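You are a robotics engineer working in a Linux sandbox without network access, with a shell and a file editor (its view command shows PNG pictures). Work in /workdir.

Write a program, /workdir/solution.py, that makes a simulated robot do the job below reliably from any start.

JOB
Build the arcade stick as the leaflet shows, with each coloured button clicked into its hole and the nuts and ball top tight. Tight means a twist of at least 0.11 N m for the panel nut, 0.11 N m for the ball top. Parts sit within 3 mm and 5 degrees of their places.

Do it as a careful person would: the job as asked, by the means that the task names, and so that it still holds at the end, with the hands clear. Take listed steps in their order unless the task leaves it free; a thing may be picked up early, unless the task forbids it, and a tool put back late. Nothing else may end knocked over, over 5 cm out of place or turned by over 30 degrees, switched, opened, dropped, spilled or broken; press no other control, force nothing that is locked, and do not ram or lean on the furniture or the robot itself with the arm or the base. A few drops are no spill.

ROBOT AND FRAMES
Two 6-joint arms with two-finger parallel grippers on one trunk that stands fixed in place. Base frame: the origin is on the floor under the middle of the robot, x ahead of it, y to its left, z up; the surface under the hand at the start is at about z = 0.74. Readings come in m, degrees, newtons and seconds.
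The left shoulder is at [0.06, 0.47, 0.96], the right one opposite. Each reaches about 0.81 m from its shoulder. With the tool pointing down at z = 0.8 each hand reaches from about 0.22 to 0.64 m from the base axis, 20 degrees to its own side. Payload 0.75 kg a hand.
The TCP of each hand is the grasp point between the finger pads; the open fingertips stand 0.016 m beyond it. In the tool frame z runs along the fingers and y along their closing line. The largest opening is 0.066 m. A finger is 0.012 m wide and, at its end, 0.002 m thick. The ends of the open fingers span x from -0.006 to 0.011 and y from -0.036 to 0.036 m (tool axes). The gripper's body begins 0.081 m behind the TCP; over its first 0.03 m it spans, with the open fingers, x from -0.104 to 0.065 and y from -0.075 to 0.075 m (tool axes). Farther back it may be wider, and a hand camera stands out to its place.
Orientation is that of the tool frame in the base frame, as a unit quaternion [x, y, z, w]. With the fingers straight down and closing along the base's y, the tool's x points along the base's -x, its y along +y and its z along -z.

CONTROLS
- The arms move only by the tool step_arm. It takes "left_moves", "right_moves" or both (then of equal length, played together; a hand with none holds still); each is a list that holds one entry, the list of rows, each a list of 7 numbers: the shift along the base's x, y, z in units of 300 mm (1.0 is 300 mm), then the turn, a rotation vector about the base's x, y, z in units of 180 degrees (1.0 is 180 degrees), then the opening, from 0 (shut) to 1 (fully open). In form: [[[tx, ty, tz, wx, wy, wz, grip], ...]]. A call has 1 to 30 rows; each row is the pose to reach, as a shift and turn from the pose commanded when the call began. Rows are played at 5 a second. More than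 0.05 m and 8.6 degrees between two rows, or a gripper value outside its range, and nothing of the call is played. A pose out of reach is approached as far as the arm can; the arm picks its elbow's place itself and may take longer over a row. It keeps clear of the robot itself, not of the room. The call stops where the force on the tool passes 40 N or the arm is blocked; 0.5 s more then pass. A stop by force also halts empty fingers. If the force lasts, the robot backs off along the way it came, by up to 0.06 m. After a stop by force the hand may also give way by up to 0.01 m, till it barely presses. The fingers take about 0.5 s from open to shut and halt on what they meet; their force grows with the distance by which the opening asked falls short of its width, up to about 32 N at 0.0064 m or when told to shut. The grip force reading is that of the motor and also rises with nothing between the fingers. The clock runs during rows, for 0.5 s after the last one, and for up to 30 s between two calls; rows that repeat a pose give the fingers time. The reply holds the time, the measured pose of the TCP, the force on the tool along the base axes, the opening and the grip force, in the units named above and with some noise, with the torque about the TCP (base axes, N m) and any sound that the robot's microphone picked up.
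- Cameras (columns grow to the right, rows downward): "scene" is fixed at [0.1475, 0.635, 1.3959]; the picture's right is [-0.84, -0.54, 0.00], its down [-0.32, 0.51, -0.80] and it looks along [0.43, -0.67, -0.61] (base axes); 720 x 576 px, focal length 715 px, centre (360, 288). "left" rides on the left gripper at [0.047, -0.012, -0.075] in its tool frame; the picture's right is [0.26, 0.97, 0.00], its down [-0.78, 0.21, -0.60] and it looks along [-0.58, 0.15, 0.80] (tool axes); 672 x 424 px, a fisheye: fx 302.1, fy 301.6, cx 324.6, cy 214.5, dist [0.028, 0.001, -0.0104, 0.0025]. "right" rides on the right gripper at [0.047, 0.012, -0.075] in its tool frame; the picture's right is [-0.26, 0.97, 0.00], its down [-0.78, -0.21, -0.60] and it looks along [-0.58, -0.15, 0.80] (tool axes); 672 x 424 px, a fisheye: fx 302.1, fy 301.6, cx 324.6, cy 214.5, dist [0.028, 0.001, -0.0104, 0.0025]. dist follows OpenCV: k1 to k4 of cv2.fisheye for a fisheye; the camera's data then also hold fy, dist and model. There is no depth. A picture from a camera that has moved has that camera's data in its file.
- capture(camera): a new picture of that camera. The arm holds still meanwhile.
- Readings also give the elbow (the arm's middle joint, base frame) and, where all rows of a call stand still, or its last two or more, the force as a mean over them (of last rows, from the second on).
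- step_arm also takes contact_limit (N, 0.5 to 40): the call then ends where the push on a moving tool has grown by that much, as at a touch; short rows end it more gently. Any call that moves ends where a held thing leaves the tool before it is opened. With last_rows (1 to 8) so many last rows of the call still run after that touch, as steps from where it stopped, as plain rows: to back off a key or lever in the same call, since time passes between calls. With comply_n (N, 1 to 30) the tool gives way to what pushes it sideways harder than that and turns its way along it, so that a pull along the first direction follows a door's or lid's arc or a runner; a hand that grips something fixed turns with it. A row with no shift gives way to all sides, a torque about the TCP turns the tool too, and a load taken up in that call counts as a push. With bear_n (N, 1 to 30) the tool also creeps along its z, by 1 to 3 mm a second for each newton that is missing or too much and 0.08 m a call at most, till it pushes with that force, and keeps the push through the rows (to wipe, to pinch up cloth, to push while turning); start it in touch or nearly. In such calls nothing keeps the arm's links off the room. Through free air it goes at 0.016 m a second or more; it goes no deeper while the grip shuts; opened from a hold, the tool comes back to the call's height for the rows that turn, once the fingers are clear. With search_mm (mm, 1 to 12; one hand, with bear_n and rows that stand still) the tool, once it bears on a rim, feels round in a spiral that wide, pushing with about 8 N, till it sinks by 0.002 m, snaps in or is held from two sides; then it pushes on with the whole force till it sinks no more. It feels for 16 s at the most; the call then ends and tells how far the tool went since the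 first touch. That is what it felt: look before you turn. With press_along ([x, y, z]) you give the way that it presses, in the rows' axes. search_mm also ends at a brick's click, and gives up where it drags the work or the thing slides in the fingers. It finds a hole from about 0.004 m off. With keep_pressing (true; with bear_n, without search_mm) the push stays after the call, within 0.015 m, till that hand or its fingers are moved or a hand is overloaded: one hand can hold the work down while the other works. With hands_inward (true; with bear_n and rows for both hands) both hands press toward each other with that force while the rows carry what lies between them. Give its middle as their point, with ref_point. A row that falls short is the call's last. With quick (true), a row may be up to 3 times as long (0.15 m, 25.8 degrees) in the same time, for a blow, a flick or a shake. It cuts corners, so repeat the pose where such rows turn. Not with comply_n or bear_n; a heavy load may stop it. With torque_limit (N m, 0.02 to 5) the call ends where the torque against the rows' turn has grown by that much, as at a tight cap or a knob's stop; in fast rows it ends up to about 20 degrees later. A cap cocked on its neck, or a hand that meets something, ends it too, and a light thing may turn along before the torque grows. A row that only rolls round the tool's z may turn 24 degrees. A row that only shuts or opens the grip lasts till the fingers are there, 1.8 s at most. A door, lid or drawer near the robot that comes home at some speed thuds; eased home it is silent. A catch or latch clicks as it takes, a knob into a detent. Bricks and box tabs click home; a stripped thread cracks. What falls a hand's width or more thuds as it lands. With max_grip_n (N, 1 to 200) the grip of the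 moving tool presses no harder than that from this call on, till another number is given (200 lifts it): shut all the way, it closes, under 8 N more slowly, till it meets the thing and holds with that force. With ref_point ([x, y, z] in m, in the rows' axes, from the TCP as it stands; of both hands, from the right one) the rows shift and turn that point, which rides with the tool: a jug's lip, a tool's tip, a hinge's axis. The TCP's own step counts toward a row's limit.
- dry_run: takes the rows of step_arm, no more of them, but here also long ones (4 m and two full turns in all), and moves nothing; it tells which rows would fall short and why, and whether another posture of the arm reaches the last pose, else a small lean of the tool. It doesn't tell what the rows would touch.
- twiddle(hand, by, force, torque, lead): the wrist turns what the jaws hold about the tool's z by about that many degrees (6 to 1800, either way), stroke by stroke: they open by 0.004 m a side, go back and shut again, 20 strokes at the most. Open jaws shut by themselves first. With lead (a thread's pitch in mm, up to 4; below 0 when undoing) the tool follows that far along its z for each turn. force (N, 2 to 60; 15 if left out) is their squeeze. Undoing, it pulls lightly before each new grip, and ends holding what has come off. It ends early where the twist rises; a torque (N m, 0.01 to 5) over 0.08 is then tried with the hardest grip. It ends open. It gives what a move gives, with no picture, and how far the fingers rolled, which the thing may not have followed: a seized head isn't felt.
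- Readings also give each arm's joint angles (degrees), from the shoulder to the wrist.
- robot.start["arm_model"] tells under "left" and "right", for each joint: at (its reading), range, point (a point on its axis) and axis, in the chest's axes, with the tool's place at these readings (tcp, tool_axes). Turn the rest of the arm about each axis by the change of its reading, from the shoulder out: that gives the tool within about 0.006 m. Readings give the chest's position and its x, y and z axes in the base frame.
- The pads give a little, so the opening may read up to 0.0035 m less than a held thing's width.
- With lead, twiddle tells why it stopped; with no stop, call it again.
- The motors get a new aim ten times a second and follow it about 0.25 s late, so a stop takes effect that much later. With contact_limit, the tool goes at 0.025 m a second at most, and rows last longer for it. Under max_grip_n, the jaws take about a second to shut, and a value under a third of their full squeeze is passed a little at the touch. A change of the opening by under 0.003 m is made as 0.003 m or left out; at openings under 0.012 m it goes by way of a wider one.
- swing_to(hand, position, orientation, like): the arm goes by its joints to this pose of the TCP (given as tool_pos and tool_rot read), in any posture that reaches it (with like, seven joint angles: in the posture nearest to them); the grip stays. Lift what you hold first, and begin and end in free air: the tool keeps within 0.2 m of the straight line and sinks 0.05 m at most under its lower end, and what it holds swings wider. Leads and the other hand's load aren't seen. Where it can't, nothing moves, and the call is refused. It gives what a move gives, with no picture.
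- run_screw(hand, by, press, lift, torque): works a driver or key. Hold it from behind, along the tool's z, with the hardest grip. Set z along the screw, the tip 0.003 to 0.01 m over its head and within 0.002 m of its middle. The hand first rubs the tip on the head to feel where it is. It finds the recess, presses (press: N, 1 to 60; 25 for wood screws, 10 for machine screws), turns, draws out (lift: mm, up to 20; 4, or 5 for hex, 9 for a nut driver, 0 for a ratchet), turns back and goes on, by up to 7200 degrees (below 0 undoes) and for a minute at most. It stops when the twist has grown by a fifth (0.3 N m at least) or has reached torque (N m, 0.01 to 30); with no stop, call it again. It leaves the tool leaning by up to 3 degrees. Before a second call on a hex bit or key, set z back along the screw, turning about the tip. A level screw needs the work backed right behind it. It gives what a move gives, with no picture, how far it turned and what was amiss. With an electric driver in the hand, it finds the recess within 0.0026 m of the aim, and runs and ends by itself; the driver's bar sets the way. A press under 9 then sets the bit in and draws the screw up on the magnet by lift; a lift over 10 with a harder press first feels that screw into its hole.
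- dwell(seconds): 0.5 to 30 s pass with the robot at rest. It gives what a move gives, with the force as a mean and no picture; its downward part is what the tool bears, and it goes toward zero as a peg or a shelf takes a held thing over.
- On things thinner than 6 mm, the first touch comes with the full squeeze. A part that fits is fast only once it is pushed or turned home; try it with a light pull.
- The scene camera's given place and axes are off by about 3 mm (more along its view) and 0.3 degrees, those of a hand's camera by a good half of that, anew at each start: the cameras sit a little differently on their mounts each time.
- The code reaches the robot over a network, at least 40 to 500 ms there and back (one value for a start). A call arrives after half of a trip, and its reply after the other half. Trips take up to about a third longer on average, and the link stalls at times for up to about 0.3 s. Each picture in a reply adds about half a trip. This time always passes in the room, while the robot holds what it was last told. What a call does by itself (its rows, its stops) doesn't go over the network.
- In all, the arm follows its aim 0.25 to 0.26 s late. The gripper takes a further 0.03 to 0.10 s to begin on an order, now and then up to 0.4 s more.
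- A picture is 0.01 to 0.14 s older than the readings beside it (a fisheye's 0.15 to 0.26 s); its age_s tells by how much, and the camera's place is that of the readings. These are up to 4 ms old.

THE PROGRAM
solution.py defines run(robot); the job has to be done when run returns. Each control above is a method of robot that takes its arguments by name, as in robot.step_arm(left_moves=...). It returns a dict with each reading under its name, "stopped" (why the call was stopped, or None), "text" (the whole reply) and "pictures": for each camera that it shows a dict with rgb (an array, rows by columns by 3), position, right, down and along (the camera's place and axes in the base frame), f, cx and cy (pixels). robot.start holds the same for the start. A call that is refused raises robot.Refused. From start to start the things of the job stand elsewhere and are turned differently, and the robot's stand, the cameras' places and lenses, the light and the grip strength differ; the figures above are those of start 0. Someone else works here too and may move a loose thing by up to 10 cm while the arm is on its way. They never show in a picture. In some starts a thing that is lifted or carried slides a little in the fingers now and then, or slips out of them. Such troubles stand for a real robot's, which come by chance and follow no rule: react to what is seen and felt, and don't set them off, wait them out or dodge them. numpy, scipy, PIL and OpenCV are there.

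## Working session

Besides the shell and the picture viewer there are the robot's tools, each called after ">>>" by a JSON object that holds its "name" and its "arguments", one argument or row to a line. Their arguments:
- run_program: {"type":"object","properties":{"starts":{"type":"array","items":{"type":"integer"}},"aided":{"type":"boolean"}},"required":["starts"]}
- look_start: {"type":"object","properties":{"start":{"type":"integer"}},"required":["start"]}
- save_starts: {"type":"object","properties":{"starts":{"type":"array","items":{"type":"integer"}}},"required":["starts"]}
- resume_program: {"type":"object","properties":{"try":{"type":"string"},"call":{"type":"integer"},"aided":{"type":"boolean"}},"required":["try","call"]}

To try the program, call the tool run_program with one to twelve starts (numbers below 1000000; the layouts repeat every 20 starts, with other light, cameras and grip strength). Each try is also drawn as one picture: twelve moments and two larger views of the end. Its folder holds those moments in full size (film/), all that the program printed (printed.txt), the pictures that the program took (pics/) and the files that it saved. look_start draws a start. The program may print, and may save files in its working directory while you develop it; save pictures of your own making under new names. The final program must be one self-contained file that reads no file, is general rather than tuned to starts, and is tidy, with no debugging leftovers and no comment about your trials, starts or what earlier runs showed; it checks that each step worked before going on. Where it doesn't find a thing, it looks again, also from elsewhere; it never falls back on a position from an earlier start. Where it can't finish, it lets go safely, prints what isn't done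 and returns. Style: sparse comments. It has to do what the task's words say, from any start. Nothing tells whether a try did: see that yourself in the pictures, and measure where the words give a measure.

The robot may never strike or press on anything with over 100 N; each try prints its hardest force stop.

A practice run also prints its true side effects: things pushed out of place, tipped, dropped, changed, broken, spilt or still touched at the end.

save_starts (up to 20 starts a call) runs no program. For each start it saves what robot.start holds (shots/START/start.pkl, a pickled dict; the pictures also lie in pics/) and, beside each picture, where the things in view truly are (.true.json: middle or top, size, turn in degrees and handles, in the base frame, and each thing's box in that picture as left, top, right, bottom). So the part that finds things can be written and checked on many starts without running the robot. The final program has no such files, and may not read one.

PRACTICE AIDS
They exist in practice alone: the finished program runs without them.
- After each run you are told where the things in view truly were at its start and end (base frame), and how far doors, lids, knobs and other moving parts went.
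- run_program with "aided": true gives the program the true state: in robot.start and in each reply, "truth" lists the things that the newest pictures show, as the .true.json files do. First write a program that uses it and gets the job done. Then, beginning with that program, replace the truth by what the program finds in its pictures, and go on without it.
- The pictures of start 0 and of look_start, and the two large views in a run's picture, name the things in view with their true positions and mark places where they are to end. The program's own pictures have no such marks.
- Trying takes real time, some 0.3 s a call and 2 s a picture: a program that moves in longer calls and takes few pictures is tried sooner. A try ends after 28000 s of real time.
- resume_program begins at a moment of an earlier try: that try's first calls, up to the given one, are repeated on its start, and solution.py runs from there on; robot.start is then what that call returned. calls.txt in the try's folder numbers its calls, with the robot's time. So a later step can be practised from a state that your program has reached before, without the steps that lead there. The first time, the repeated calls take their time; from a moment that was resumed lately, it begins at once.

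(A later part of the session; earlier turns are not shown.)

>>> {"name": "run_program", "arguments": {
  "starts": [0,9,7,17],
  "aided": true
}}

```text
start 0: the program ran to its end; ended at 2395 s after 1291 calls; force stops 0; side effects: none; picture: runs/034_start0/film.png
truly, at the start (base frame, m): encoder board middle [0.45, 0.08, 0.766], turned -90.0 degrees; joystick unit middle [0.371, -0.024, 0.789], turned 121.0 degrees; top panel middle [0.565, 0.228, 0.765], turned 0.0 degrees; shaft sleeve middle [0.662, -0.243, 0.768], turned -132.0 degrees; dust washer middle [0.433, -0.175, 0.761], turned -90.0 degrees; panel nut middle [0.444, -0.274, 0.756], turned 51.0 degrees; panel nut middle [0.499, -0.39, 0.746], turned -75.0 degrees; panel nut middle [0.505, -0.195, 0.756], turned 139.0 degrees; panel nut middle [0.494, -0.296, 0.756], turned 81.0 degrees; blue arcade button middle [0.663, -0.3, 0.765], turned -90.0 degrees; red arcade button middle [0.559, -0.246, 0.765], turned -90.0 degrees; yellow arcade button middle [0.427, -0.321, 0.765], turned 91.0 degrees; white arcade button middle [0.559, -0.192, 0.765], turned -56.0 degrees; white arcade button middle [0.452, -0.394, 0.755], turned -95.0 degrees; yellow arcade button middle [0.611, -0.192, 0.765], turned -90.0 degrees; blue arcade button middle [0.672, -0.377, 0.755], turned -144.0 degrees
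truly, at the end (base frame, m): encoder board middle [0.451, 0.08, 0.766], turned -90.0 degrees; joystick unit middle [0.602, 0.06, 0.801], turned 89.0 degrees; top panel middle [0.568, 0.229, 0.765], turned 1.0 degrees; dust washer middle [0.433, -0.175, 0.761], turned -90.0 degrees; panel nut middle [0.444, -0.274, 0.756], turned 51.0 degrees; panel nut middle [0.499, -0.39, 0.746], turned -75.0 degrees; panel nut middle [0.494, -0.296, 0.756], turned 81.0 degrees; blue arcade button middle [0.663, -0.3, 0.765], turned -90.0 degrees; red arcade button middle [0.559, -0.246, 0.765], turned -90.0 degrees; yellow arcade button middle [0.427, -0.321, 0.765], turned 91.0 degrees; white arcade button middle [0.452, -0.394, 0.755], turned -95.0 degrees; blue arcade button middle [0.672, -0.377, 0.755], turned -144.0 degrees; red arcade button middle [0.455, -0.03, 0.765], turned 79.0 degrees; ball top middle [0.604, -0.374, 0.756], turned 91.0 degrees; duster middle [0.699, 0.435, 0.763], its own corners [[0.687, 0.523, 0.765], [0.68, 0.437, 0.745], [0.66, 0.379, 0.75], [0.778, 0.436, 0.746]], 19% lying open; rag tub middle [0.69, 0.435, 0.76], turned -90.0 degrees
the board cannot be brought to its place
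the board cannot be brought to its place
the board cannot be brought to its place
the board cannot be brought to its place
the right hand did not get through: stopped in row 7 (right hand): the held thing left the tool; the commanded pose is now the measured one
the red button left the fingers
the board cannot be brought to its place
the board cannot be brought to its place
the left hand did not get through: stopped in row 7 (left hand): the held thing left the tool; the commanded pose is now the measured one

start 9: the program ran to its end; ended at 1851 s after 753 calls; force stops 1, the hardest at 40 N; side effects: none; picture: runs/034_start9/film.png
truly, at the start (base frame, m): encoder board middle [0.35, 0.03, 0.766], turned -90.0 degrees; joystick unit middle [0.336, -0.108, 0.794], turned -15.0 degrees; top panel middle [0.465, 0.178, 0.765], turned 0.0 degrees; shaft sleeve middle [0.567, -0.209, 0.768], turned -28.0 degrees; dust washer middle [0.333, -0.225, 0.761], turned -90.0 degrees; panel nut middle [0.398, -0.254, 0.756], turned 179.0 degrees; panel nut middle [0.558, -0.432, 0.746], turned 36.0 degrees; panel nut middle [0.445, -0.428, 0.746], turned -45.0 degrees; panel nut middle [0.397, -0.365, 0.756], turned -90.0 degrees; blue arcade button middle [0.563, -0.35, 0.765], turned -90.0 degrees; red arcade button middle [0.459, -0.296, 0.765], turned -90.0 degrees; yellow arcade button middle [0.511, -0.296, 0.765], turned -90.0 degrees; white arcade button middle [0.563, -0.296, 0.765], turned -90.0 degrees; white arcade button middle [0.406, -0.3, 0.765], turned 92.0 degrees; yellow arcade button middle [0.361, -0.425, 0.755], turned 8.0 degrees; blue arcade button middle [0.503, -0.425, 0.755], turned -137.0 degrees
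truly, at the end (base frame, m): encoder board middle [0.453, -0.09, 0.77], turned -90.0 degrees; joystick unit middle [0.503, 0.01, 0.801], turned -91.0 degrees; top panel middle [0.353, 0.419, 0.741], turned -64.0 degrees; shaft sleeve middle [0.567, -0.209, 0.768], turned -28.0 degrees; dust washer middle [0.333, -0.225, 0.761], turned -90.0 degrees; panel nut middle [0.398, -0.254, 0.756], turned 179.0 degrees; panel nut middle [0.558, -0.432, 0.746], turned 36.0 degrees; panel nut middle [0.445, -0.428, 0.746], turned -45.0 degrees; panel nut middle [0.397, -0.365, 0.756], turned -90.0 degrees; blue arcade button middle [0.563, -0.35, 0.765], turned -90.0 degrees; red arcade button middle [0.459, -0.296, 0.765], turned -90.0 degrees; yellow arcade button middle [0.511, -0.296, 0.765], turned -90.0 degrees; white arcade button middle [0.563, -0.296, 0.765], turned -90.0 degrees; white arcade button middle [0.406, -0.3, 0.765], turned 92.0 degrees; yellow arcade button middle [0.361, -0.425, 0.755], turned 8.0 degrees; blue arcade button middle [0.503, -0.425, 0.755], turned -137.0 degrees
the left hand does not reach that far
the panel cannot be set down the way it is held
the panel cannot be set down the way it is held
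the left hand does not reach that far
the left hand did not get through: stopped in row 1 (left hand): the force on the tool passed its limit at 40 N (the readings are from after the stop); the commanded pose is now the measured one
the panel is no longer where it was
no panel is in sight
no panel is in sight

start 7: the program ran to its end; ended at 3912 s after 1637 calls; force stops 0; side effects: none; picture: runs/034_start7/film.png
truly, at the start (base frame, m): encoder board middle [0.3, 0.08, 0.766], turned -90.0 degrees; joystick unit middle [0.259, -0.077, 0.794], turned -45.0 degrees; top panel middle [0.415, 0.228, 0.765], turned 0.0 degrees; shaft sleeve middle [0.38, -0.149, 0.768], turned 173.0 degrees; dust washer middle [0.283, -0.175, 0.761], turned -90.0 degrees; panel nut middle [0.347, -0.156, 0.756], turned -90.0 degrees; panel nut middle [0.498, -0.347, 0.752], turned 23.0 degrees; panel nut middle [0.333, -0.106, 0.756], turned -118.0 degrees; panel nut middle [0.316, -0.31, 0.756], turned -53.0 degrees; blue arcade button middle [0.377, -0.353, 0.757], turned -4.0 degrees; red arcade button middle [0.409, -0.246, 0.765], turned -90.0 degrees; yellow arcade button middle [0.461, -0.246, 0.765], turned -90.0 degrees; white arcade button middle [0.513, -0.246, 0.765], turned -90.0 degrees; white arcade button middle [0.409, -0.192, 0.765], turned -90.0 degrees; yellow arcade button middle [0.461, -0.192, 0.765], turned -90.0 degrees; blue arcade button middle [0.315, -0.24, 0.765], turned -125.0 degrees
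truly, at the end (base frame, m): joystick unit middle [0.447, 0.059, 0.801], turned -88.0 degrees; top panel middle [0.446, -0.011, 0.801], turned -88.0 degrees; shaft sleeve middle [0.447, 0.059, 0.82], turned 117.0 degrees; dust washer middle [0.447, 0.059, 0.804], turned -168.0 degrees; panel nut middle [0.514, -0.113, 0.809], turned -98.0 degrees; panel nut middle [0.507, 0.095, 0.809], turned -165.0 degrees; panel nut middle [0.386, -0.117, 0.809], turned -77.0 degrees; panel nut middle [0.38, 0.091, 0.809], turned -94.0 degrees; blue arcade button middle [0.442, -0.067, 0.795], turned 92.0 degrees; red arcade button middle [0.479, -0.03, 0.795], turned -39.0 degrees; yellow arcade button middle [0.441, -0.031, 0.795], turned -62.0 degrees; white arcade button middle [0.428, 0.003, 0.795], turned -84.0 degrees; white arcade button middle [0.475, -0.102, 0.795], turned -88.0 degrees; yellow arcade button middle [0.48, -0.066, 0.795], turned -85.0 degrees; blue arcade button middle [0.466, 0.004, 0.795], turned 176.0 degrees; red arcade button middle [0.437, -0.103, 0.795], turned 1.0 degrees
the left hand did not get through: stopped in row 4 (left hand): the held thing left the tool; the commanded pose is now the measured one
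the blue button does not go into its place
the right hand did not get through: out of reach
the right hand did not get through: out of reach
the right hand did not get through: out of reach
the right hand did not get through: out of reach
the right hand did not get through: out of reach
the right hand did not get through: out of reach
the right hand did not get through: out of reach
the right hand did not get through: out of reach

start 17: the program ran to its end; ended at 1424 s after 457 calls; force stops 0; side effects: none; picture: runs/034_start17/film.png
truly, at the start (base frame, m): encoder board middle [0.35, 0.08, 0.766], turned -90.0 degrees; joystick unit middle [0.224, -0.04, 0.762], turned -94.0 degrees; top panel middle [0.465, 0.228, 0.765], turned 0.0 degrees; shaft sleeve middle [0.328, -0.126, 0.768], turned 160.0 degrees; dust washer middle [0.333, -0.175, 0.761], turned -90.0 degrees; panel nut middle [0.354, -0.382, 0.746], turned -22.0 degrees; panel nut middle [0.405, -0.197, 0.756], turned -7.0 degrees; panel nut middle [0.41, -0.28, 0.756], turned -21.0 degrees; panel nut middle [0.35, -0.236, 0.756], turned -8.0 degrees; blue arcade button middle [0.563, -0.3, 0.765], turned -90.0 degrees; red arcade button middle [0.459, -0.246, 0.765], turned -90.0 degrees; yellow arcade button middle [0.483, -0.36, 0.755], turned -16.0 degrees; white arcade button middle [0.422, -0.373, 0.755], turned -103.0 degrees; white arcade button middle [0.459, -0.192, 0.765], turned -90.0 degrees; yellow arcade button middle [0.379, -0.116, 0.765], turned 20.0 degrees; blue arcade button middle [0.542, -0.374, 0.755], turned 43.0 degrees
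truly, at the end (base frame, m): encoder board middle [0.35, 0.08, 0.766], turned -90.0 degrees; joystick unit middle [0.224, -0.04, 0.762], turned -94.0 degrees; top panel middle [0.465, 0.228, 0.765], turned 0.0 degrees; shaft sleeve middle [0.328, -0.126, 0.768], turned 160.0 degrees; dust washer middle [0.333, -0.175, 0.761], turned -90.0 degrees; panel nut middle [0.354, -0.382, 0.746], turned -22.0 degrees; panel nut middle [0.405, -0.197, 0.756], turned -7.0 degrees; panel nut middle [0.41, -0.28, 0.756], turned -21.0 degrees; panel nut middle [0.35, -0.236, 0.756], turned -8.0 degrees; blue arcade button middle [0.563, -0.3, 0.765], turned -90.0 degrees; red arcade button middle [0.459, -0.246, 0.765], turned -90.0 degrees; yellow arcade button middle [0.483, -0.36, 0.755], turned -16.0 degrees; white arcade button middle [0.422, -0.373, 0.755], turned -103.0 degrees; white arcade button middle [0.459, -0.192, 0.765], turned -90.0 degrees; yellow arcade button middle [0.379, -0.116, 0.765], turned 20.0 degrees; blue arcade button middle [0.542, -0.374, 0.755], turned 43.0 degrees
the joystick is no longer where it was
the joystick is no longer where it was
the joystick is no longer where it was
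the joystick is no longer where it was
the joystick is no longer where it was
the joystick is no longer where it was
the joystick is no longer where it was
the joystick is no longer where it was
```

```bash
cd /workdir/dev; ls; wc -l src/*.py; cat mk.sh; cat f.sh; ls /workdir
```

```text
D15.pkl
D6.pkl
ba.py
ba2.pkl
ba2.py
cam.py
common.py
common_v2.py
dry.py
e1.py
e10.py
e11.py
e2.py
e3.py
e4.py
e5.py
e6.py
e7.py
e8.py
e9.py
ed.py
explib.py
f.sh
found_0.pkl
found_1.pkl
found_10.pkl
found_2.pkl
found_3.pkl
found_4.pkl
found_5.pkl
found_6.pkl
found_7.pkl
found_8.pkl
found_9.pkl
g.pkl
g2.pkl
g3_1.0.pkl
g3_2.0.pkl
g4.pkl
harness.py
jt.py
kin.py
lags.pkl
lib.py
mk.sh
mont.py
o1.txt
o2.txt
pf2.py
pfit.py
plt.py
poses15.pkl
poses6.pkl
poses6b.pkl
r1.py
r2.py
r3.py
r3a.py
r4.py
r4a.py
r5.py
r6.py
r7.py
r8.py
rl.py
s1.py
s2.py
s3.py
show.py
src
src_v0
src_v1
src_v2
src_v3
src_v4
sv.py
t.py
t1.py
t10.py
t11.py
t12.py
t13.py
t14.py
t15.py
t16.py
t17.py
t18.py
t19.py
t2.py
t20.py
t21.py
t22.py
t23.py
t24.py
t25.py
t26.py
t27.py
t28.py
t29.py
t3.py
t30.py
t31.py
t32.py
t33.py
t34.py
t35.py
t36.py
t37.py
t38.py
t39.py
t4.py
t40.py
t41.py
t42.py
t43.py
t44.py
t45.py
t46.py
t47.py
t48.py
t49.py
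t5.py
t50.py
t51.py
t52.py
t53.py
t54.py
t55.py
t56.py
t57.py
t58.py
t59.py
t6.py
t60.py
t61.py
t62.py
t63.py
t64.py
t65.py
t66.py
t67.py
t7.py
t8.py
t9.py
trk.py
truth.py
x1.py
zoom.py
  492 src/a_geom.py
  321 src/b_arm.py
  147 src/c_kit.py
  143 src/d_plan.py
  156 src/e_find.py
  217 src/f_cell.py
  379 src/g_job.py
 1855 total
#!/bin/bash
cd /workdir/dev; cat src/[a-x]_*.py > lib.py; cat lib.py harness.py "$@" > /workdir/solution.py; echo "def note(*a): pass" >> lib.py
if [ -n "$CK" ]; then python3 -c "
import base64,zlib,sys,pickle
b=open('/workdir/runs/$CK','rb').read(); print('resume at call',pickle.loads(b)[0],file=sys.stderr); print('CK =',base64.b64encode(zlib.compress(b)))" >> /workdir/solution.py; fi
python3 -m py_compile /workdir/solution.py
#!/bin/bash
# f.sh run start from to [pattern to drop]
awk -v a=${3:-0} -v b=${4:-99999} '$1>=a && $1<=b' /workdir/runs/$(printf %03d $1)_start$2/out.txt | grep -vE "${5:-blob|found}" | sed -E 's/ sd \[[^]]*\]//; s/ +/ /g; s/\[ /[/g; s/ \]/]/g' | cut -c1-${W:-170}
__pycache__
dev
pics
runs
shots
solution.py
start0
v
```

```bash
cd /workdir/dev; cat src/g_job.py
```

```text
SQUEEZE = {'joystick': 32, 'board': 25, 'panel': 32, 'nut': 20, 'button': 15, 'sleeve': 12, 'washer': 6, 'ball': 15}
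CENTRE = [(0, 0, 0)]
# In mm: the heights above home at which a part is let go and at which it is lined up, its play, and the points that count.
SEATS = {'joystick': (0, 18.5, 0.45, [(x, y, 0) for x in (-22, 22) for y in (-22, 22)]), 'board': (0, 11, 0.7, [(0, 38, 0), (0, -38, 0)]),
         'panel': (0, 18, 0.8, [(y, x, 0) for x, y in STUDS]), 'nut': (5.7, 11, 0.45, CENTRE), 'button': (6.5, 20, 0.5, [(0, 0, 7)]),
         'sleeve': (18, 47, 0.5, CENTRE), 'washer': (20, 46, 0.5, CENTRE), 'ball': (4.8, 12, 0.4, CENTRE)}
SCREWED = ('nut', 'ball')
FASTENED = SCREWED + ('button',)
SPINS = {'joystick': (0, 180), 'board': (0,), 'panel': (0,)}


class Slot:
    """A part's place in the finished stick."""

    def __init__(self, name, at, yaw=0):
        self.name, self.kind = name, name.split()[-1]
        self.nominal = frame(np.array(at) * MM, rot(EZ * yaw * DEG))
        self.part, self.done, self.tries = None, False, 0


def steps():
    """The leaflet's steps; within a step the order is free."""
    return [[Slot('joystick', (*POCKET, 758))], [Slot('board', (*np.mean(POSTS, 0), 764))], [Slot('panel', (0, 0, 800), -90)],
            [Slot('nut', (x, y, 803)) for x, y in STUDS],
            [Slot(f'{colour} button', (v, -u, 780)) for (u, v), colour in zip(HOLES, COLOURS)],
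            [Slot('sleeve', (*POCKET, 802))], [Slot('washer', (*POCKET, 803))], [Slot('ball', (*POCKET, 837.5))]]


class Job(Cell):
    def __init__(self, robot):
        super().__init__(robot)
        self.steps = steps()
        self.lost_at = None

    def goal(self, slot):
        """The slot's pose; what goes on the shaft follows the shaft as it was seen."""
        pose = self.case.pose @ slot.nominal
        if slot.kind in ('sleeve', 'washer', 'ball'):
            pose[:2, 3] = apply(self.steps[0][0].part.pose, 0.086 * EZ)[:2]
        return pose

    @property
    def slots(self):
        return sum(self.steps, [])

    def loose(self, slot):
        """The parts that would do for the slot and have no place yet."""
        return [p for p in self.parts if p.name == slot.name and all(p is not s.part for s in self.slots)]

    def forget(self, part):
        self.parts.remove(part)
        self.lost_at = part.middle
        for slot in self.slots:
            slot.part = None if slot.part is part else slot.part

    def check_grasp(self, arm):
        """Measures how the part sits in the fingers."""
        part, view = arm.held, self.look(arm)
        R = np.kron(np.eye(2), arm.pose[:3, :3])
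        if arm.width < 3 * MM:
            raise Trouble(f'the {part.name} left the fingers')
        for cov, least in ((spread((1.5, 0.5, 1.5), (1, 2.5, 1.5)), 0.8 * part.share), (spread((4, 0.5, 4), (2, 10, 2)), 0.25)):
            if self.refit(part, [view], R @ cov @ R.T, max(least, 0.25)):
                arm.grasp = inv(arm.pose) @ part.pose
                return
        raise Trouble(f'the {part.name} is not in the fingers as expected')

    def pick(self, part, arm, grip):
        T = part.pose @ grip.pose
        hover = max(apply(part.pose, part.shape.skin)[:, 2].max() - apply(T, PAD)[2], 0) + 0.022
        self.travel(arm, shifted(T, hover * EZ), grip.width + 9 * MM)
        if not self.refit(part, [self.look(arm)], spread((3, 3, 0.3), (0.3, 0.3, 2)), 0.33):
            self.forget(part)
            raise Trouble(f'the {part.name} is no longer where it was')
        T = part.pose @ grip.pose
        arm.settle(shifted(T, (hover - 0.012) * EZ), MM, [PAD], 3)
        short = arm.sink(T[2, 3], step=6 * MM)
        note('at pick', arm, T, short)
        if short < 4 * MM:
            arm.jaws(0, SQUEEZE[part.kind], 6)
            note('shut', arm, grip)
        if short >= 4 * MM or not -5 * MM < arm.width - grip.width < 3 * MM:
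            arm.jaws(grip.width + 9 * MM)
            arm.shunned.append(arm.inverse(T))
            self.forget(part)
            raise Trouble(f'the fingers missed the {part.name}')
        arm.held, arm.grasp, part.share = part, inv(arm.pose) @ part.pose, 0
        if self.case.distance(part.at[None])[0] < 0.04 and part.at[2] > 0.772 and part.size < 0.05 and not arm.pull():
            self.release(arm)
            raise Trouble(f'the {part.name} sits fast')
        arm.move(arm.within_reach(shifted(arm.pose, 0.025 * EZ)), 0.04)
        self.check_grasp(arm)

    def release(self, arm):
        arm.held = None
        arm.jaws(arm.width + 6 * MM, rows=4)
        arm.move(arm.within_reach(shifted(arm.pose, 0.035 * EZ)), 0.05, free=False)

    def spun(self, arm, goal):
        """The goal, turned about its axis as suits the hand that holds the part."""
        goals = [goal @ frame(R=rot(EZ * spin * DEG)) for spin in SPINS.get(arm.held.kind, range(0, 360, 5))]
        for lift in (0, 2 * MM, 4 * MM):
            k = easiest(arm, [shifted(g @ inv(arm.grasp), lift * EZ) for g in goals], arm.width + 5 * MM, self.obstacles(arm.held))[1]
            if k is not None:
                return goals[k]
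        raise Trouble(f'the {arm.held.name} cannot be set down the way it is held')

    def spots(self, part, turns):
        """Poses, with these turns, in which the part would rest on a free piece of the mat."""
        others, floor = [t for t in self.obstacles(part) if t is not self.bench], [self.bench]
        places = [self.place(x, y, 757) for x in (-170, -145, -120) for y in range(-300, 61, 20)]
        room = [min(t.distance(np.array([p]))[0] for t in others if t is not self.room) - 0.5 * part.size for p in places]
        room = [min(r, self.room.distance(np.array([p + 0.008 * EZ]))[0] * 3) for p, r in zip(places, room)]
        worth = [min(r, 0.035) - 0.03 * norm(p - self.place(-130, -20, 757)) for p, r in zip(places, room)]
        chosen = []
        for k in np.argsort(worth)[::-1]:
            if room[k] > 5 * MM and len(chosen) < 3 and all(norm(places[k] - p) > 0.07 for p in chosen):
                chosen.append(places[k])
        if part.kind == 'panel':
            yield frame(self.place(*NESTS['panel']), self.bench.pose[:3, :3])
        for place, R in itertools.product(chosen, turns):
            yield resting(part.put(frame(place - R @ sum(part.shape.bounds) / 2, R)), floor).pose

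    def set_down(self, arm, pose):
        part, pose = arm.held, self.spun(arm, pose)
        self.travel(arm, shifted(pose @ inv(arm.grasp), 0.02 * EZ))
        self.check_grasp(arm)
        arm.settle(shifted(pose @ inv(arm.grasp), 5 * MM * EZ), 2 * MM, [PAD], 2)
        arm.sink((pose @ inv(arm.grasp))[2, 3] - MM, 2 * MM, 2 * MM)
        self.release(arm)
        upright = part.tilt < 15 * DEG
        part.pose = pose
        if not (upright and self.refit(part, [self.look(arm)], spread((3, 3, 0.3), (0.3, 0.3, 3)), 0.4)):
            self.forget(part)
            views = self.inspect(part.middle, 0.14 + part.size)
            self.accept(recognise([part.kind], part.middle, views, self.obstacles(), True), 0.42)

    def restage(self, part, goal):
        """Moves the part to where it is easier to take: upright if that can be done, else onto its side. False if neither can."""
        things = self.obstacles(part)
        spins = range(0, 360, 30) if part.kind in SPINS else (0,)
        upright = [rot(EZ * a * DEG) @ goal[:3, :3] for a in spins]
        tilt = np.clip(part.tilt, 85 * DEG, 100 * DEG)
        lying = [rot(EZ * a * DEG) @ rot(EY * tilt) for a in range(0, 360, 45) if part.tilt > 45 * DEG]
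        for turns in (upright, lying):
            options = []
            for pose in self.spots(part, turns):
                first = plan(self.arms, part, pose, things)
                after = goal if turns is upright else next(self.spots(part, upright))
                second = first and plan(self.arms, part.put(pose), after, things, turns is upright and part.kind in SCREWED)
                if first and (second or turns is upright and part.tilt > 20 * DEG):
                    options.append((first[0] + (second[0] if second else 10), first, pose))
            if options:
                _, (_, arm, grip), pose = min(options, key=lambda o: o[0])
                note('stage', part, arm, grip, pose)
                self.pick(part, arm, grip)
                self.set_down(arm, pose)
                return True
        return False

    def make_room(self, part):
        """Sets aside a loose part that stands close to this one."""
        for other in sorted((p for p in self.parts if not p.fitted and p is not part), key=lambda p: norm(p.middle - part.middle))[:3]:
            for pose in self.spots(other, [np.eye(3)]):
                choice = norm(pose[:3, 3] - part.middle) > 0.08 and plan(self.arms, other, pose, self.obstacles(other))
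                if choice:
                    self.pick(other, *choice[1:])
                    self.set_down(choice[1], pose)
                    return
        raise Trouble(f'the {part.name} cannot be taken')

    def fetch(self, slot, goal):
        """Takes a part for the slot, in a grip that suits its goal; returns the arm."""
        for _ in range(7):
            if self.lacks(slot.name):
                self.search(slot.name, self.lost_at)
            loose = sorted(self.loose(slot), key=lambda p: (p.tilt > 20 * DEG, norm(p.at - goal[:3, 3])))
            if not loose:
                raise Trouble(f'no {slot.name} is in sight')
            for part in loose:
                choice = part.tilt < 20 * DEG and plan(self.arms, part, goal, self.obstacles(part), part.kind in SCREWED)
                if choice:
                    note('plan', part, *choice)
                    if part.kind == 'panel':
                        self.travel(choice[1], shifted(goal @ choice[2].pose, 0.02 * EZ), 0.045)
                        self.look(choice[1])
                    self.pick(part, *choice[1:])
                    return choice[1]
            if not any(self.restage(part, goal) for part in loose):
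                self.make_room(loose[0])
        raise Trouble(f'the {slot.name} cannot be brought to its place')

    def seat(self, arm, goal):
        """Lowers the held part into its close fit, a little aside each time that it catches; returns its goal as it is turned."""
        part = arm.held
        lift, hover, within, points = (np.array(x) * MM for x in SEATS[part.kind])
        goal = shifted(self.spun(arm, shifted(goal, lift * EZ)), -lift * EZ)
        if part.kind in SCREWED:
            goal = self.turnable(arm, goal, lift)[0]
        above = 0.066 if part.kind == 'panel' else hover + 0.012
        self.travel(arm, shifted(goal @ inv(arm.grasp), above * EZ))
        self.check_grasp(arm)
        if part.kind == 'panel':
            arm.settle(shifted(goal @ inv(arm.grasp), 0.06 * EZ), 2 * MM, apply(arm.grasp, points))
            arm.sink(arm.at[2] - 0.036, 8 * MM, 0.012)
        for k in range(12):
            aim = shifted(goal, 0.4 * MM * np.sqrt(max(k - 1, 0)) * level(2.4 * k))
            for again in range(3):
                arm.settle(shifted(aim @ inv(arm.grasp), hover * EZ), within, apply(arm.grasp, points), 8)
                if not again:
                    self.check_grasp(arm)
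                off = norm((apply(part.pose, points) - apply(aim, points))[:, :2], axis=1).max()
                note('seat', k, 'off %.2f' % (off * 1e3), mmdeg(gap(part.pose, goal)))
                if off < 1.4 * within:
                    break
            z = arm.at[2] - part.at[2] + goal[2, 3] + lift
            if part.kind in SCREWED:
                arm.sink(z - 2 * MM, 2 * MM, 2.5 * MM)
                if self.start_thread(arm, goal):
                    return goal
            elif arm.sink(z - MM, step=3 * MM) < min(0.4 * (hover - lift), 8 * MM):
                return goal
            note('blocked', mmdeg(gap(part.pose, goal)))
        raise Trouble(f'the {part.name} does not go into its place')

    def turnable(self, arm, goal, lift):
        """The poses, 5 degrees apart, through which the held part can be turned clockwise around its goal."""
        def free(k):
            T = shifted(goal @ frame(R=rot(EZ * k * 5 * DEG)) @ inv(arm.grasp), lift * EZ)
            return strain(arm, T) < np.inf and arm.room(T) > 3 * DEG and clearance(arm, [T], arm.width + 6 * MM, self.obstacles(arm.held)) > 0
        before, after = (len(list(itertools.takewhile(free, range(s, 7 * s, s)))) for s in (1, -1))
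        return [goal @ frame(R=rot(EZ * k * 5 * DEG)) for k in range(before, -after - 1, -1)]

    def start_thread(self, arm, goal):
        """Turns the part, which rests on its thread, a first bit; tells whether it then bears a light pull."""
        lift = arm.held.at[2] - goal[2, 3]
        note('rests', mmdeg(gap(arm.held.pose, goal)))
        poses = [shifted(g, lift * EZ) @ inv(arm.grasp) for g in self.turnable(arm, goal, lift)]
        poses = poses[int(np.argmin([norm(gap(T, arm.pose)[3:]) for T in poses])):]
        arm.follow([arm.joints(T) for T in poses], free=False)
        note('turned', len(poses), mmdeg(gap(arm.pose, poses[-1])), arm.force)
        if not arm.pull():
            return True
        arm.follow(arm.line(shifted(arm.pose, 0.008 * EZ), 0.05) + [arm.joints(shifted(T, 0.012 * EZ)) for T in poses[::-1]])
        return False

    def screw(self, part, goal):
        """Turns the part down stroke by stroke till the twist has risen and the pads slip on it."""
        arm, run = sweep(self.arms, part.put(goal), self.obstacles(part))
        width, stroke = run[0].width + 9 * MM, (len(run) - 1) / 72
        note('sweep', arm.name, len(run), angle(run[0].pose[:3, 2], -EZ) / DEG)
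        height = np.clip(part.at[2] - goal[2, 3], 0, SEATS[part.kind][0] * MM)
        self.travel(arm, shifted(frame(goal[:3, 3]) @ run[-1].pose, 0.03 * EZ), width)
        self.look(arm)
        arm.move(shifted(frame(goal[:3, 3]) @ run[-1].pose, (height + 3 * MM) * EZ), 0.04)
        twists, trim, tight, returns = [], np.zeros(3), 0, 0
        while tight * stroke < 0.5 and len(twists) * stroke < 8:
            poses = [frame(goal[:3, 3] + max(0, height - 0.9 * MM * stroke * len(twists)) * EZ) @ grip.pose for grip in run]
            path = [arm.joints(shifted(T, trim)) for T in poses]
            arm.follow(path[::-1][1:], width, rest=False, free=False, wait=True)
            miss, returns = poses[0][:3, 3] - arm.at, returns + 1
            trim = np.clip(trim + miss * (0.8 if returns < 3 else 0.4), -8 * MM, 8 * MM)
            if returns < 3 and norm(miss) > 2.5 * MM:
                arm.follow(path[1:], rest=False, free=False)
                continue
            arm.follow(path[1:], 0, rest=False, free=False, wait=True, max_grip_n=SQUEEZE[part.kind])
            if arm.width < 0.7 * run[0].width:
                break
            twists.append(arm.torque[2] + 0.15 * gap(arm.pose, poses[-1])[5] / DEG)
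            tight = (tight + 1) * (twists[-1] > np.median(twists[:int(4 / stroke)]) + 0.13)
            note('stroke', '%.2f' % (len(twists) * stroke), miss * 1e3, mmdeg(gap(arm.pose, poses[-1])), arm.force, '%.2f' % twists[-1], tight)
        arm.jaws(width, rows=1)
        arm.move(arm.within_reach(shifted(arm.pose, 0.035 * EZ)), 0.05, free=False)
        part.pose = goal

    def press(self, part):
        """Pushes a button home with shut fingers; tells whether it clicked."""
        poses = [shifted(part.pose, 0.011 * EZ) @ grip.pose for group in grips('button') for grip in group[::3]]
        choices = [(*easiest(arm, poses, 0, self.obstacles(part)), arm) for arm in self.arms]
        _, k, arm = min(choices, key=lambda c: c[0] + 0.5 * (norm(c[2].at - part.at) > 0.15))
        if k is None:
            raise Trouble(f'no hand can press the {part.name}')
        self.travel(arm, shifted(poses[k], 0.012 * EZ), 0)
        arm.settle(shifted(poses[k], 2 * MM * EZ), 1.5 * MM, [PAD], 3)
        arm.heard, before = '', arm.force[2]
        for _ in range(20):
            arm.send([arm.nudged(np.r_[-3 * MM * s * EZ, 0, 0, 0]) for s in (0.5, 1, 1)])
            note('press', (arm.at - poses[k][:3, 3]) * 1e3, arm.force, arm.heard)
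            if 'snap' in arm.heard or arm.force[2] - before > 25:
                break
        arm.move(shifted(poses[k], 0.015 * EZ), 0.05, free=False)
        return 'snap' in arm.heard

    def find_shaft(self):
        joystick = self.steps[0][0].part
        views = self.inspect(apply(joystick.pose, 0.07 * EZ), 0.14)
        if not self.refit(joystick, views, spread((1.5, 1.5, 0.3), (0.5, 0.5, 0)), 0.2):
            raise Trouble('the shaft is not seen')
        note('shaft', joystick)

    def sits(self, slot, views, high):
        """Whether the pictures show the slot's part in its place, or at most so high above it."""
        part = slot.part
        if not self.refit(part, views, spread((1.5, 1.5, 3), 1.5)):
            return False
        off = gap(part.pose, self.goal(slot))
        twist = wrap(off[5], np.pi if part.kind == 'joystick' else 2 * np.pi) * (part.kind in SPINS)
        note('sits', mmdeg(off))
        return norm(off[:2]) < 2.5 * MM and off[2] < high and part.tilt < 6 * DEG and abs(twist) < 3 * DEG

    def examine(self, slot, high):
        return self.sits(slot, self.inspect(slot.part.middle, 0.13 + 0.5 * slot.part.size), high)

    def insert(self, slot):
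        """Fetches the slot's part and lets it go in its place."""
        if slot.kind in ('sleeve', 'ball'):
            self.find_shaft()
        lift = SEATS[slot.kind][0] * MM
        arm = self.fetch(slot, shifted(self.goal(slot), lift * EZ))
        goal = self.seat(arm, self.goal(slot))
        slot.part = arm.held
        self.release(arm)
        slot.part.pose = shifted(goal, lift * EZ * (slot.kind in FASTENED))
        return self.sits(slot, [self.look(arm)], (0.012 if slot.kind in FASTENED else 2.5 * MM))

    def fill(self, slot):
        """Puts the slot's part in, unless it is there already, and fastens it."""
        goal, high = self.goal(slot), 0.009 if slot.kind in FASTENED else 2.5 * MM
        slot.tries += 1
        if slot.tries % 3 == 0 and slot.kind in FASTENED:
            slot.part = None
        elif not slot.part:
            slot.part = next((p for p in self.loose(slot) if norm((p.at - goal[:3, 3]) * (1, 1, 0.25)) < 3 * MM), None)
        if (slot.part or not self.insert(slot)) and not self.examine(slot, high):
            self.forget(slot.part)
            raise Trouble(f'the {slot.name} does not sit right')
        if slot.kind in SCREWED:
            self.screw(slot.part, self.goal(slot))
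        clicked = slot.kind == 'button' and self.press(slot.part)
        if slot.kind in FASTENED and not clicked and not self.examine(slot, 1.5 * MM):
            raise Trouble(f'the {slot.name} is not home')
        if slot.kind != 'joystick':
            slot.part.pose = self.goal(slot)
        slot.part.fitted = slot.done = True
        for arm in self.arms:
            arm.creep += {'panel': 1, 'nut': 1, 'button': 0.3}.get(slot.kind, 0)

    def free_hands(self):
        """Sets down what a hand still holds, and forgets what it has lost."""
        for arm in self.arms:
            part = arm.held
            if part and arm.width > 3 * MM:
                for pose in self.spots(part, [part.pose[:3, :3] if part.tilt > 20 * DEG else rot(EZ * heading(part.pose[:3, 0]))]):
                    try:
                        self.set_down(arm, pose)
                    except Trouble as trouble:
                        print(trouble)
                    if not arm.held or arm.width < 3 * MM:
                        break
            if arm.held:
                self.forget(part)
                self.release(arm)

    def build(self):
        for step in self.steps:
            for slot in [slot for slot in step for _ in range(4)] * 2:
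                if not slot.done:
                    note('SLOT', self, slot)
                    try:
                        self.fill(slot)
                    except Trouble as trouble:
                        note('TROUBLE', trouble)
                        print(trouble)
                        self.free_hands()
                        self.overview()
            if not all(slot.done for slot in step):
                return
```

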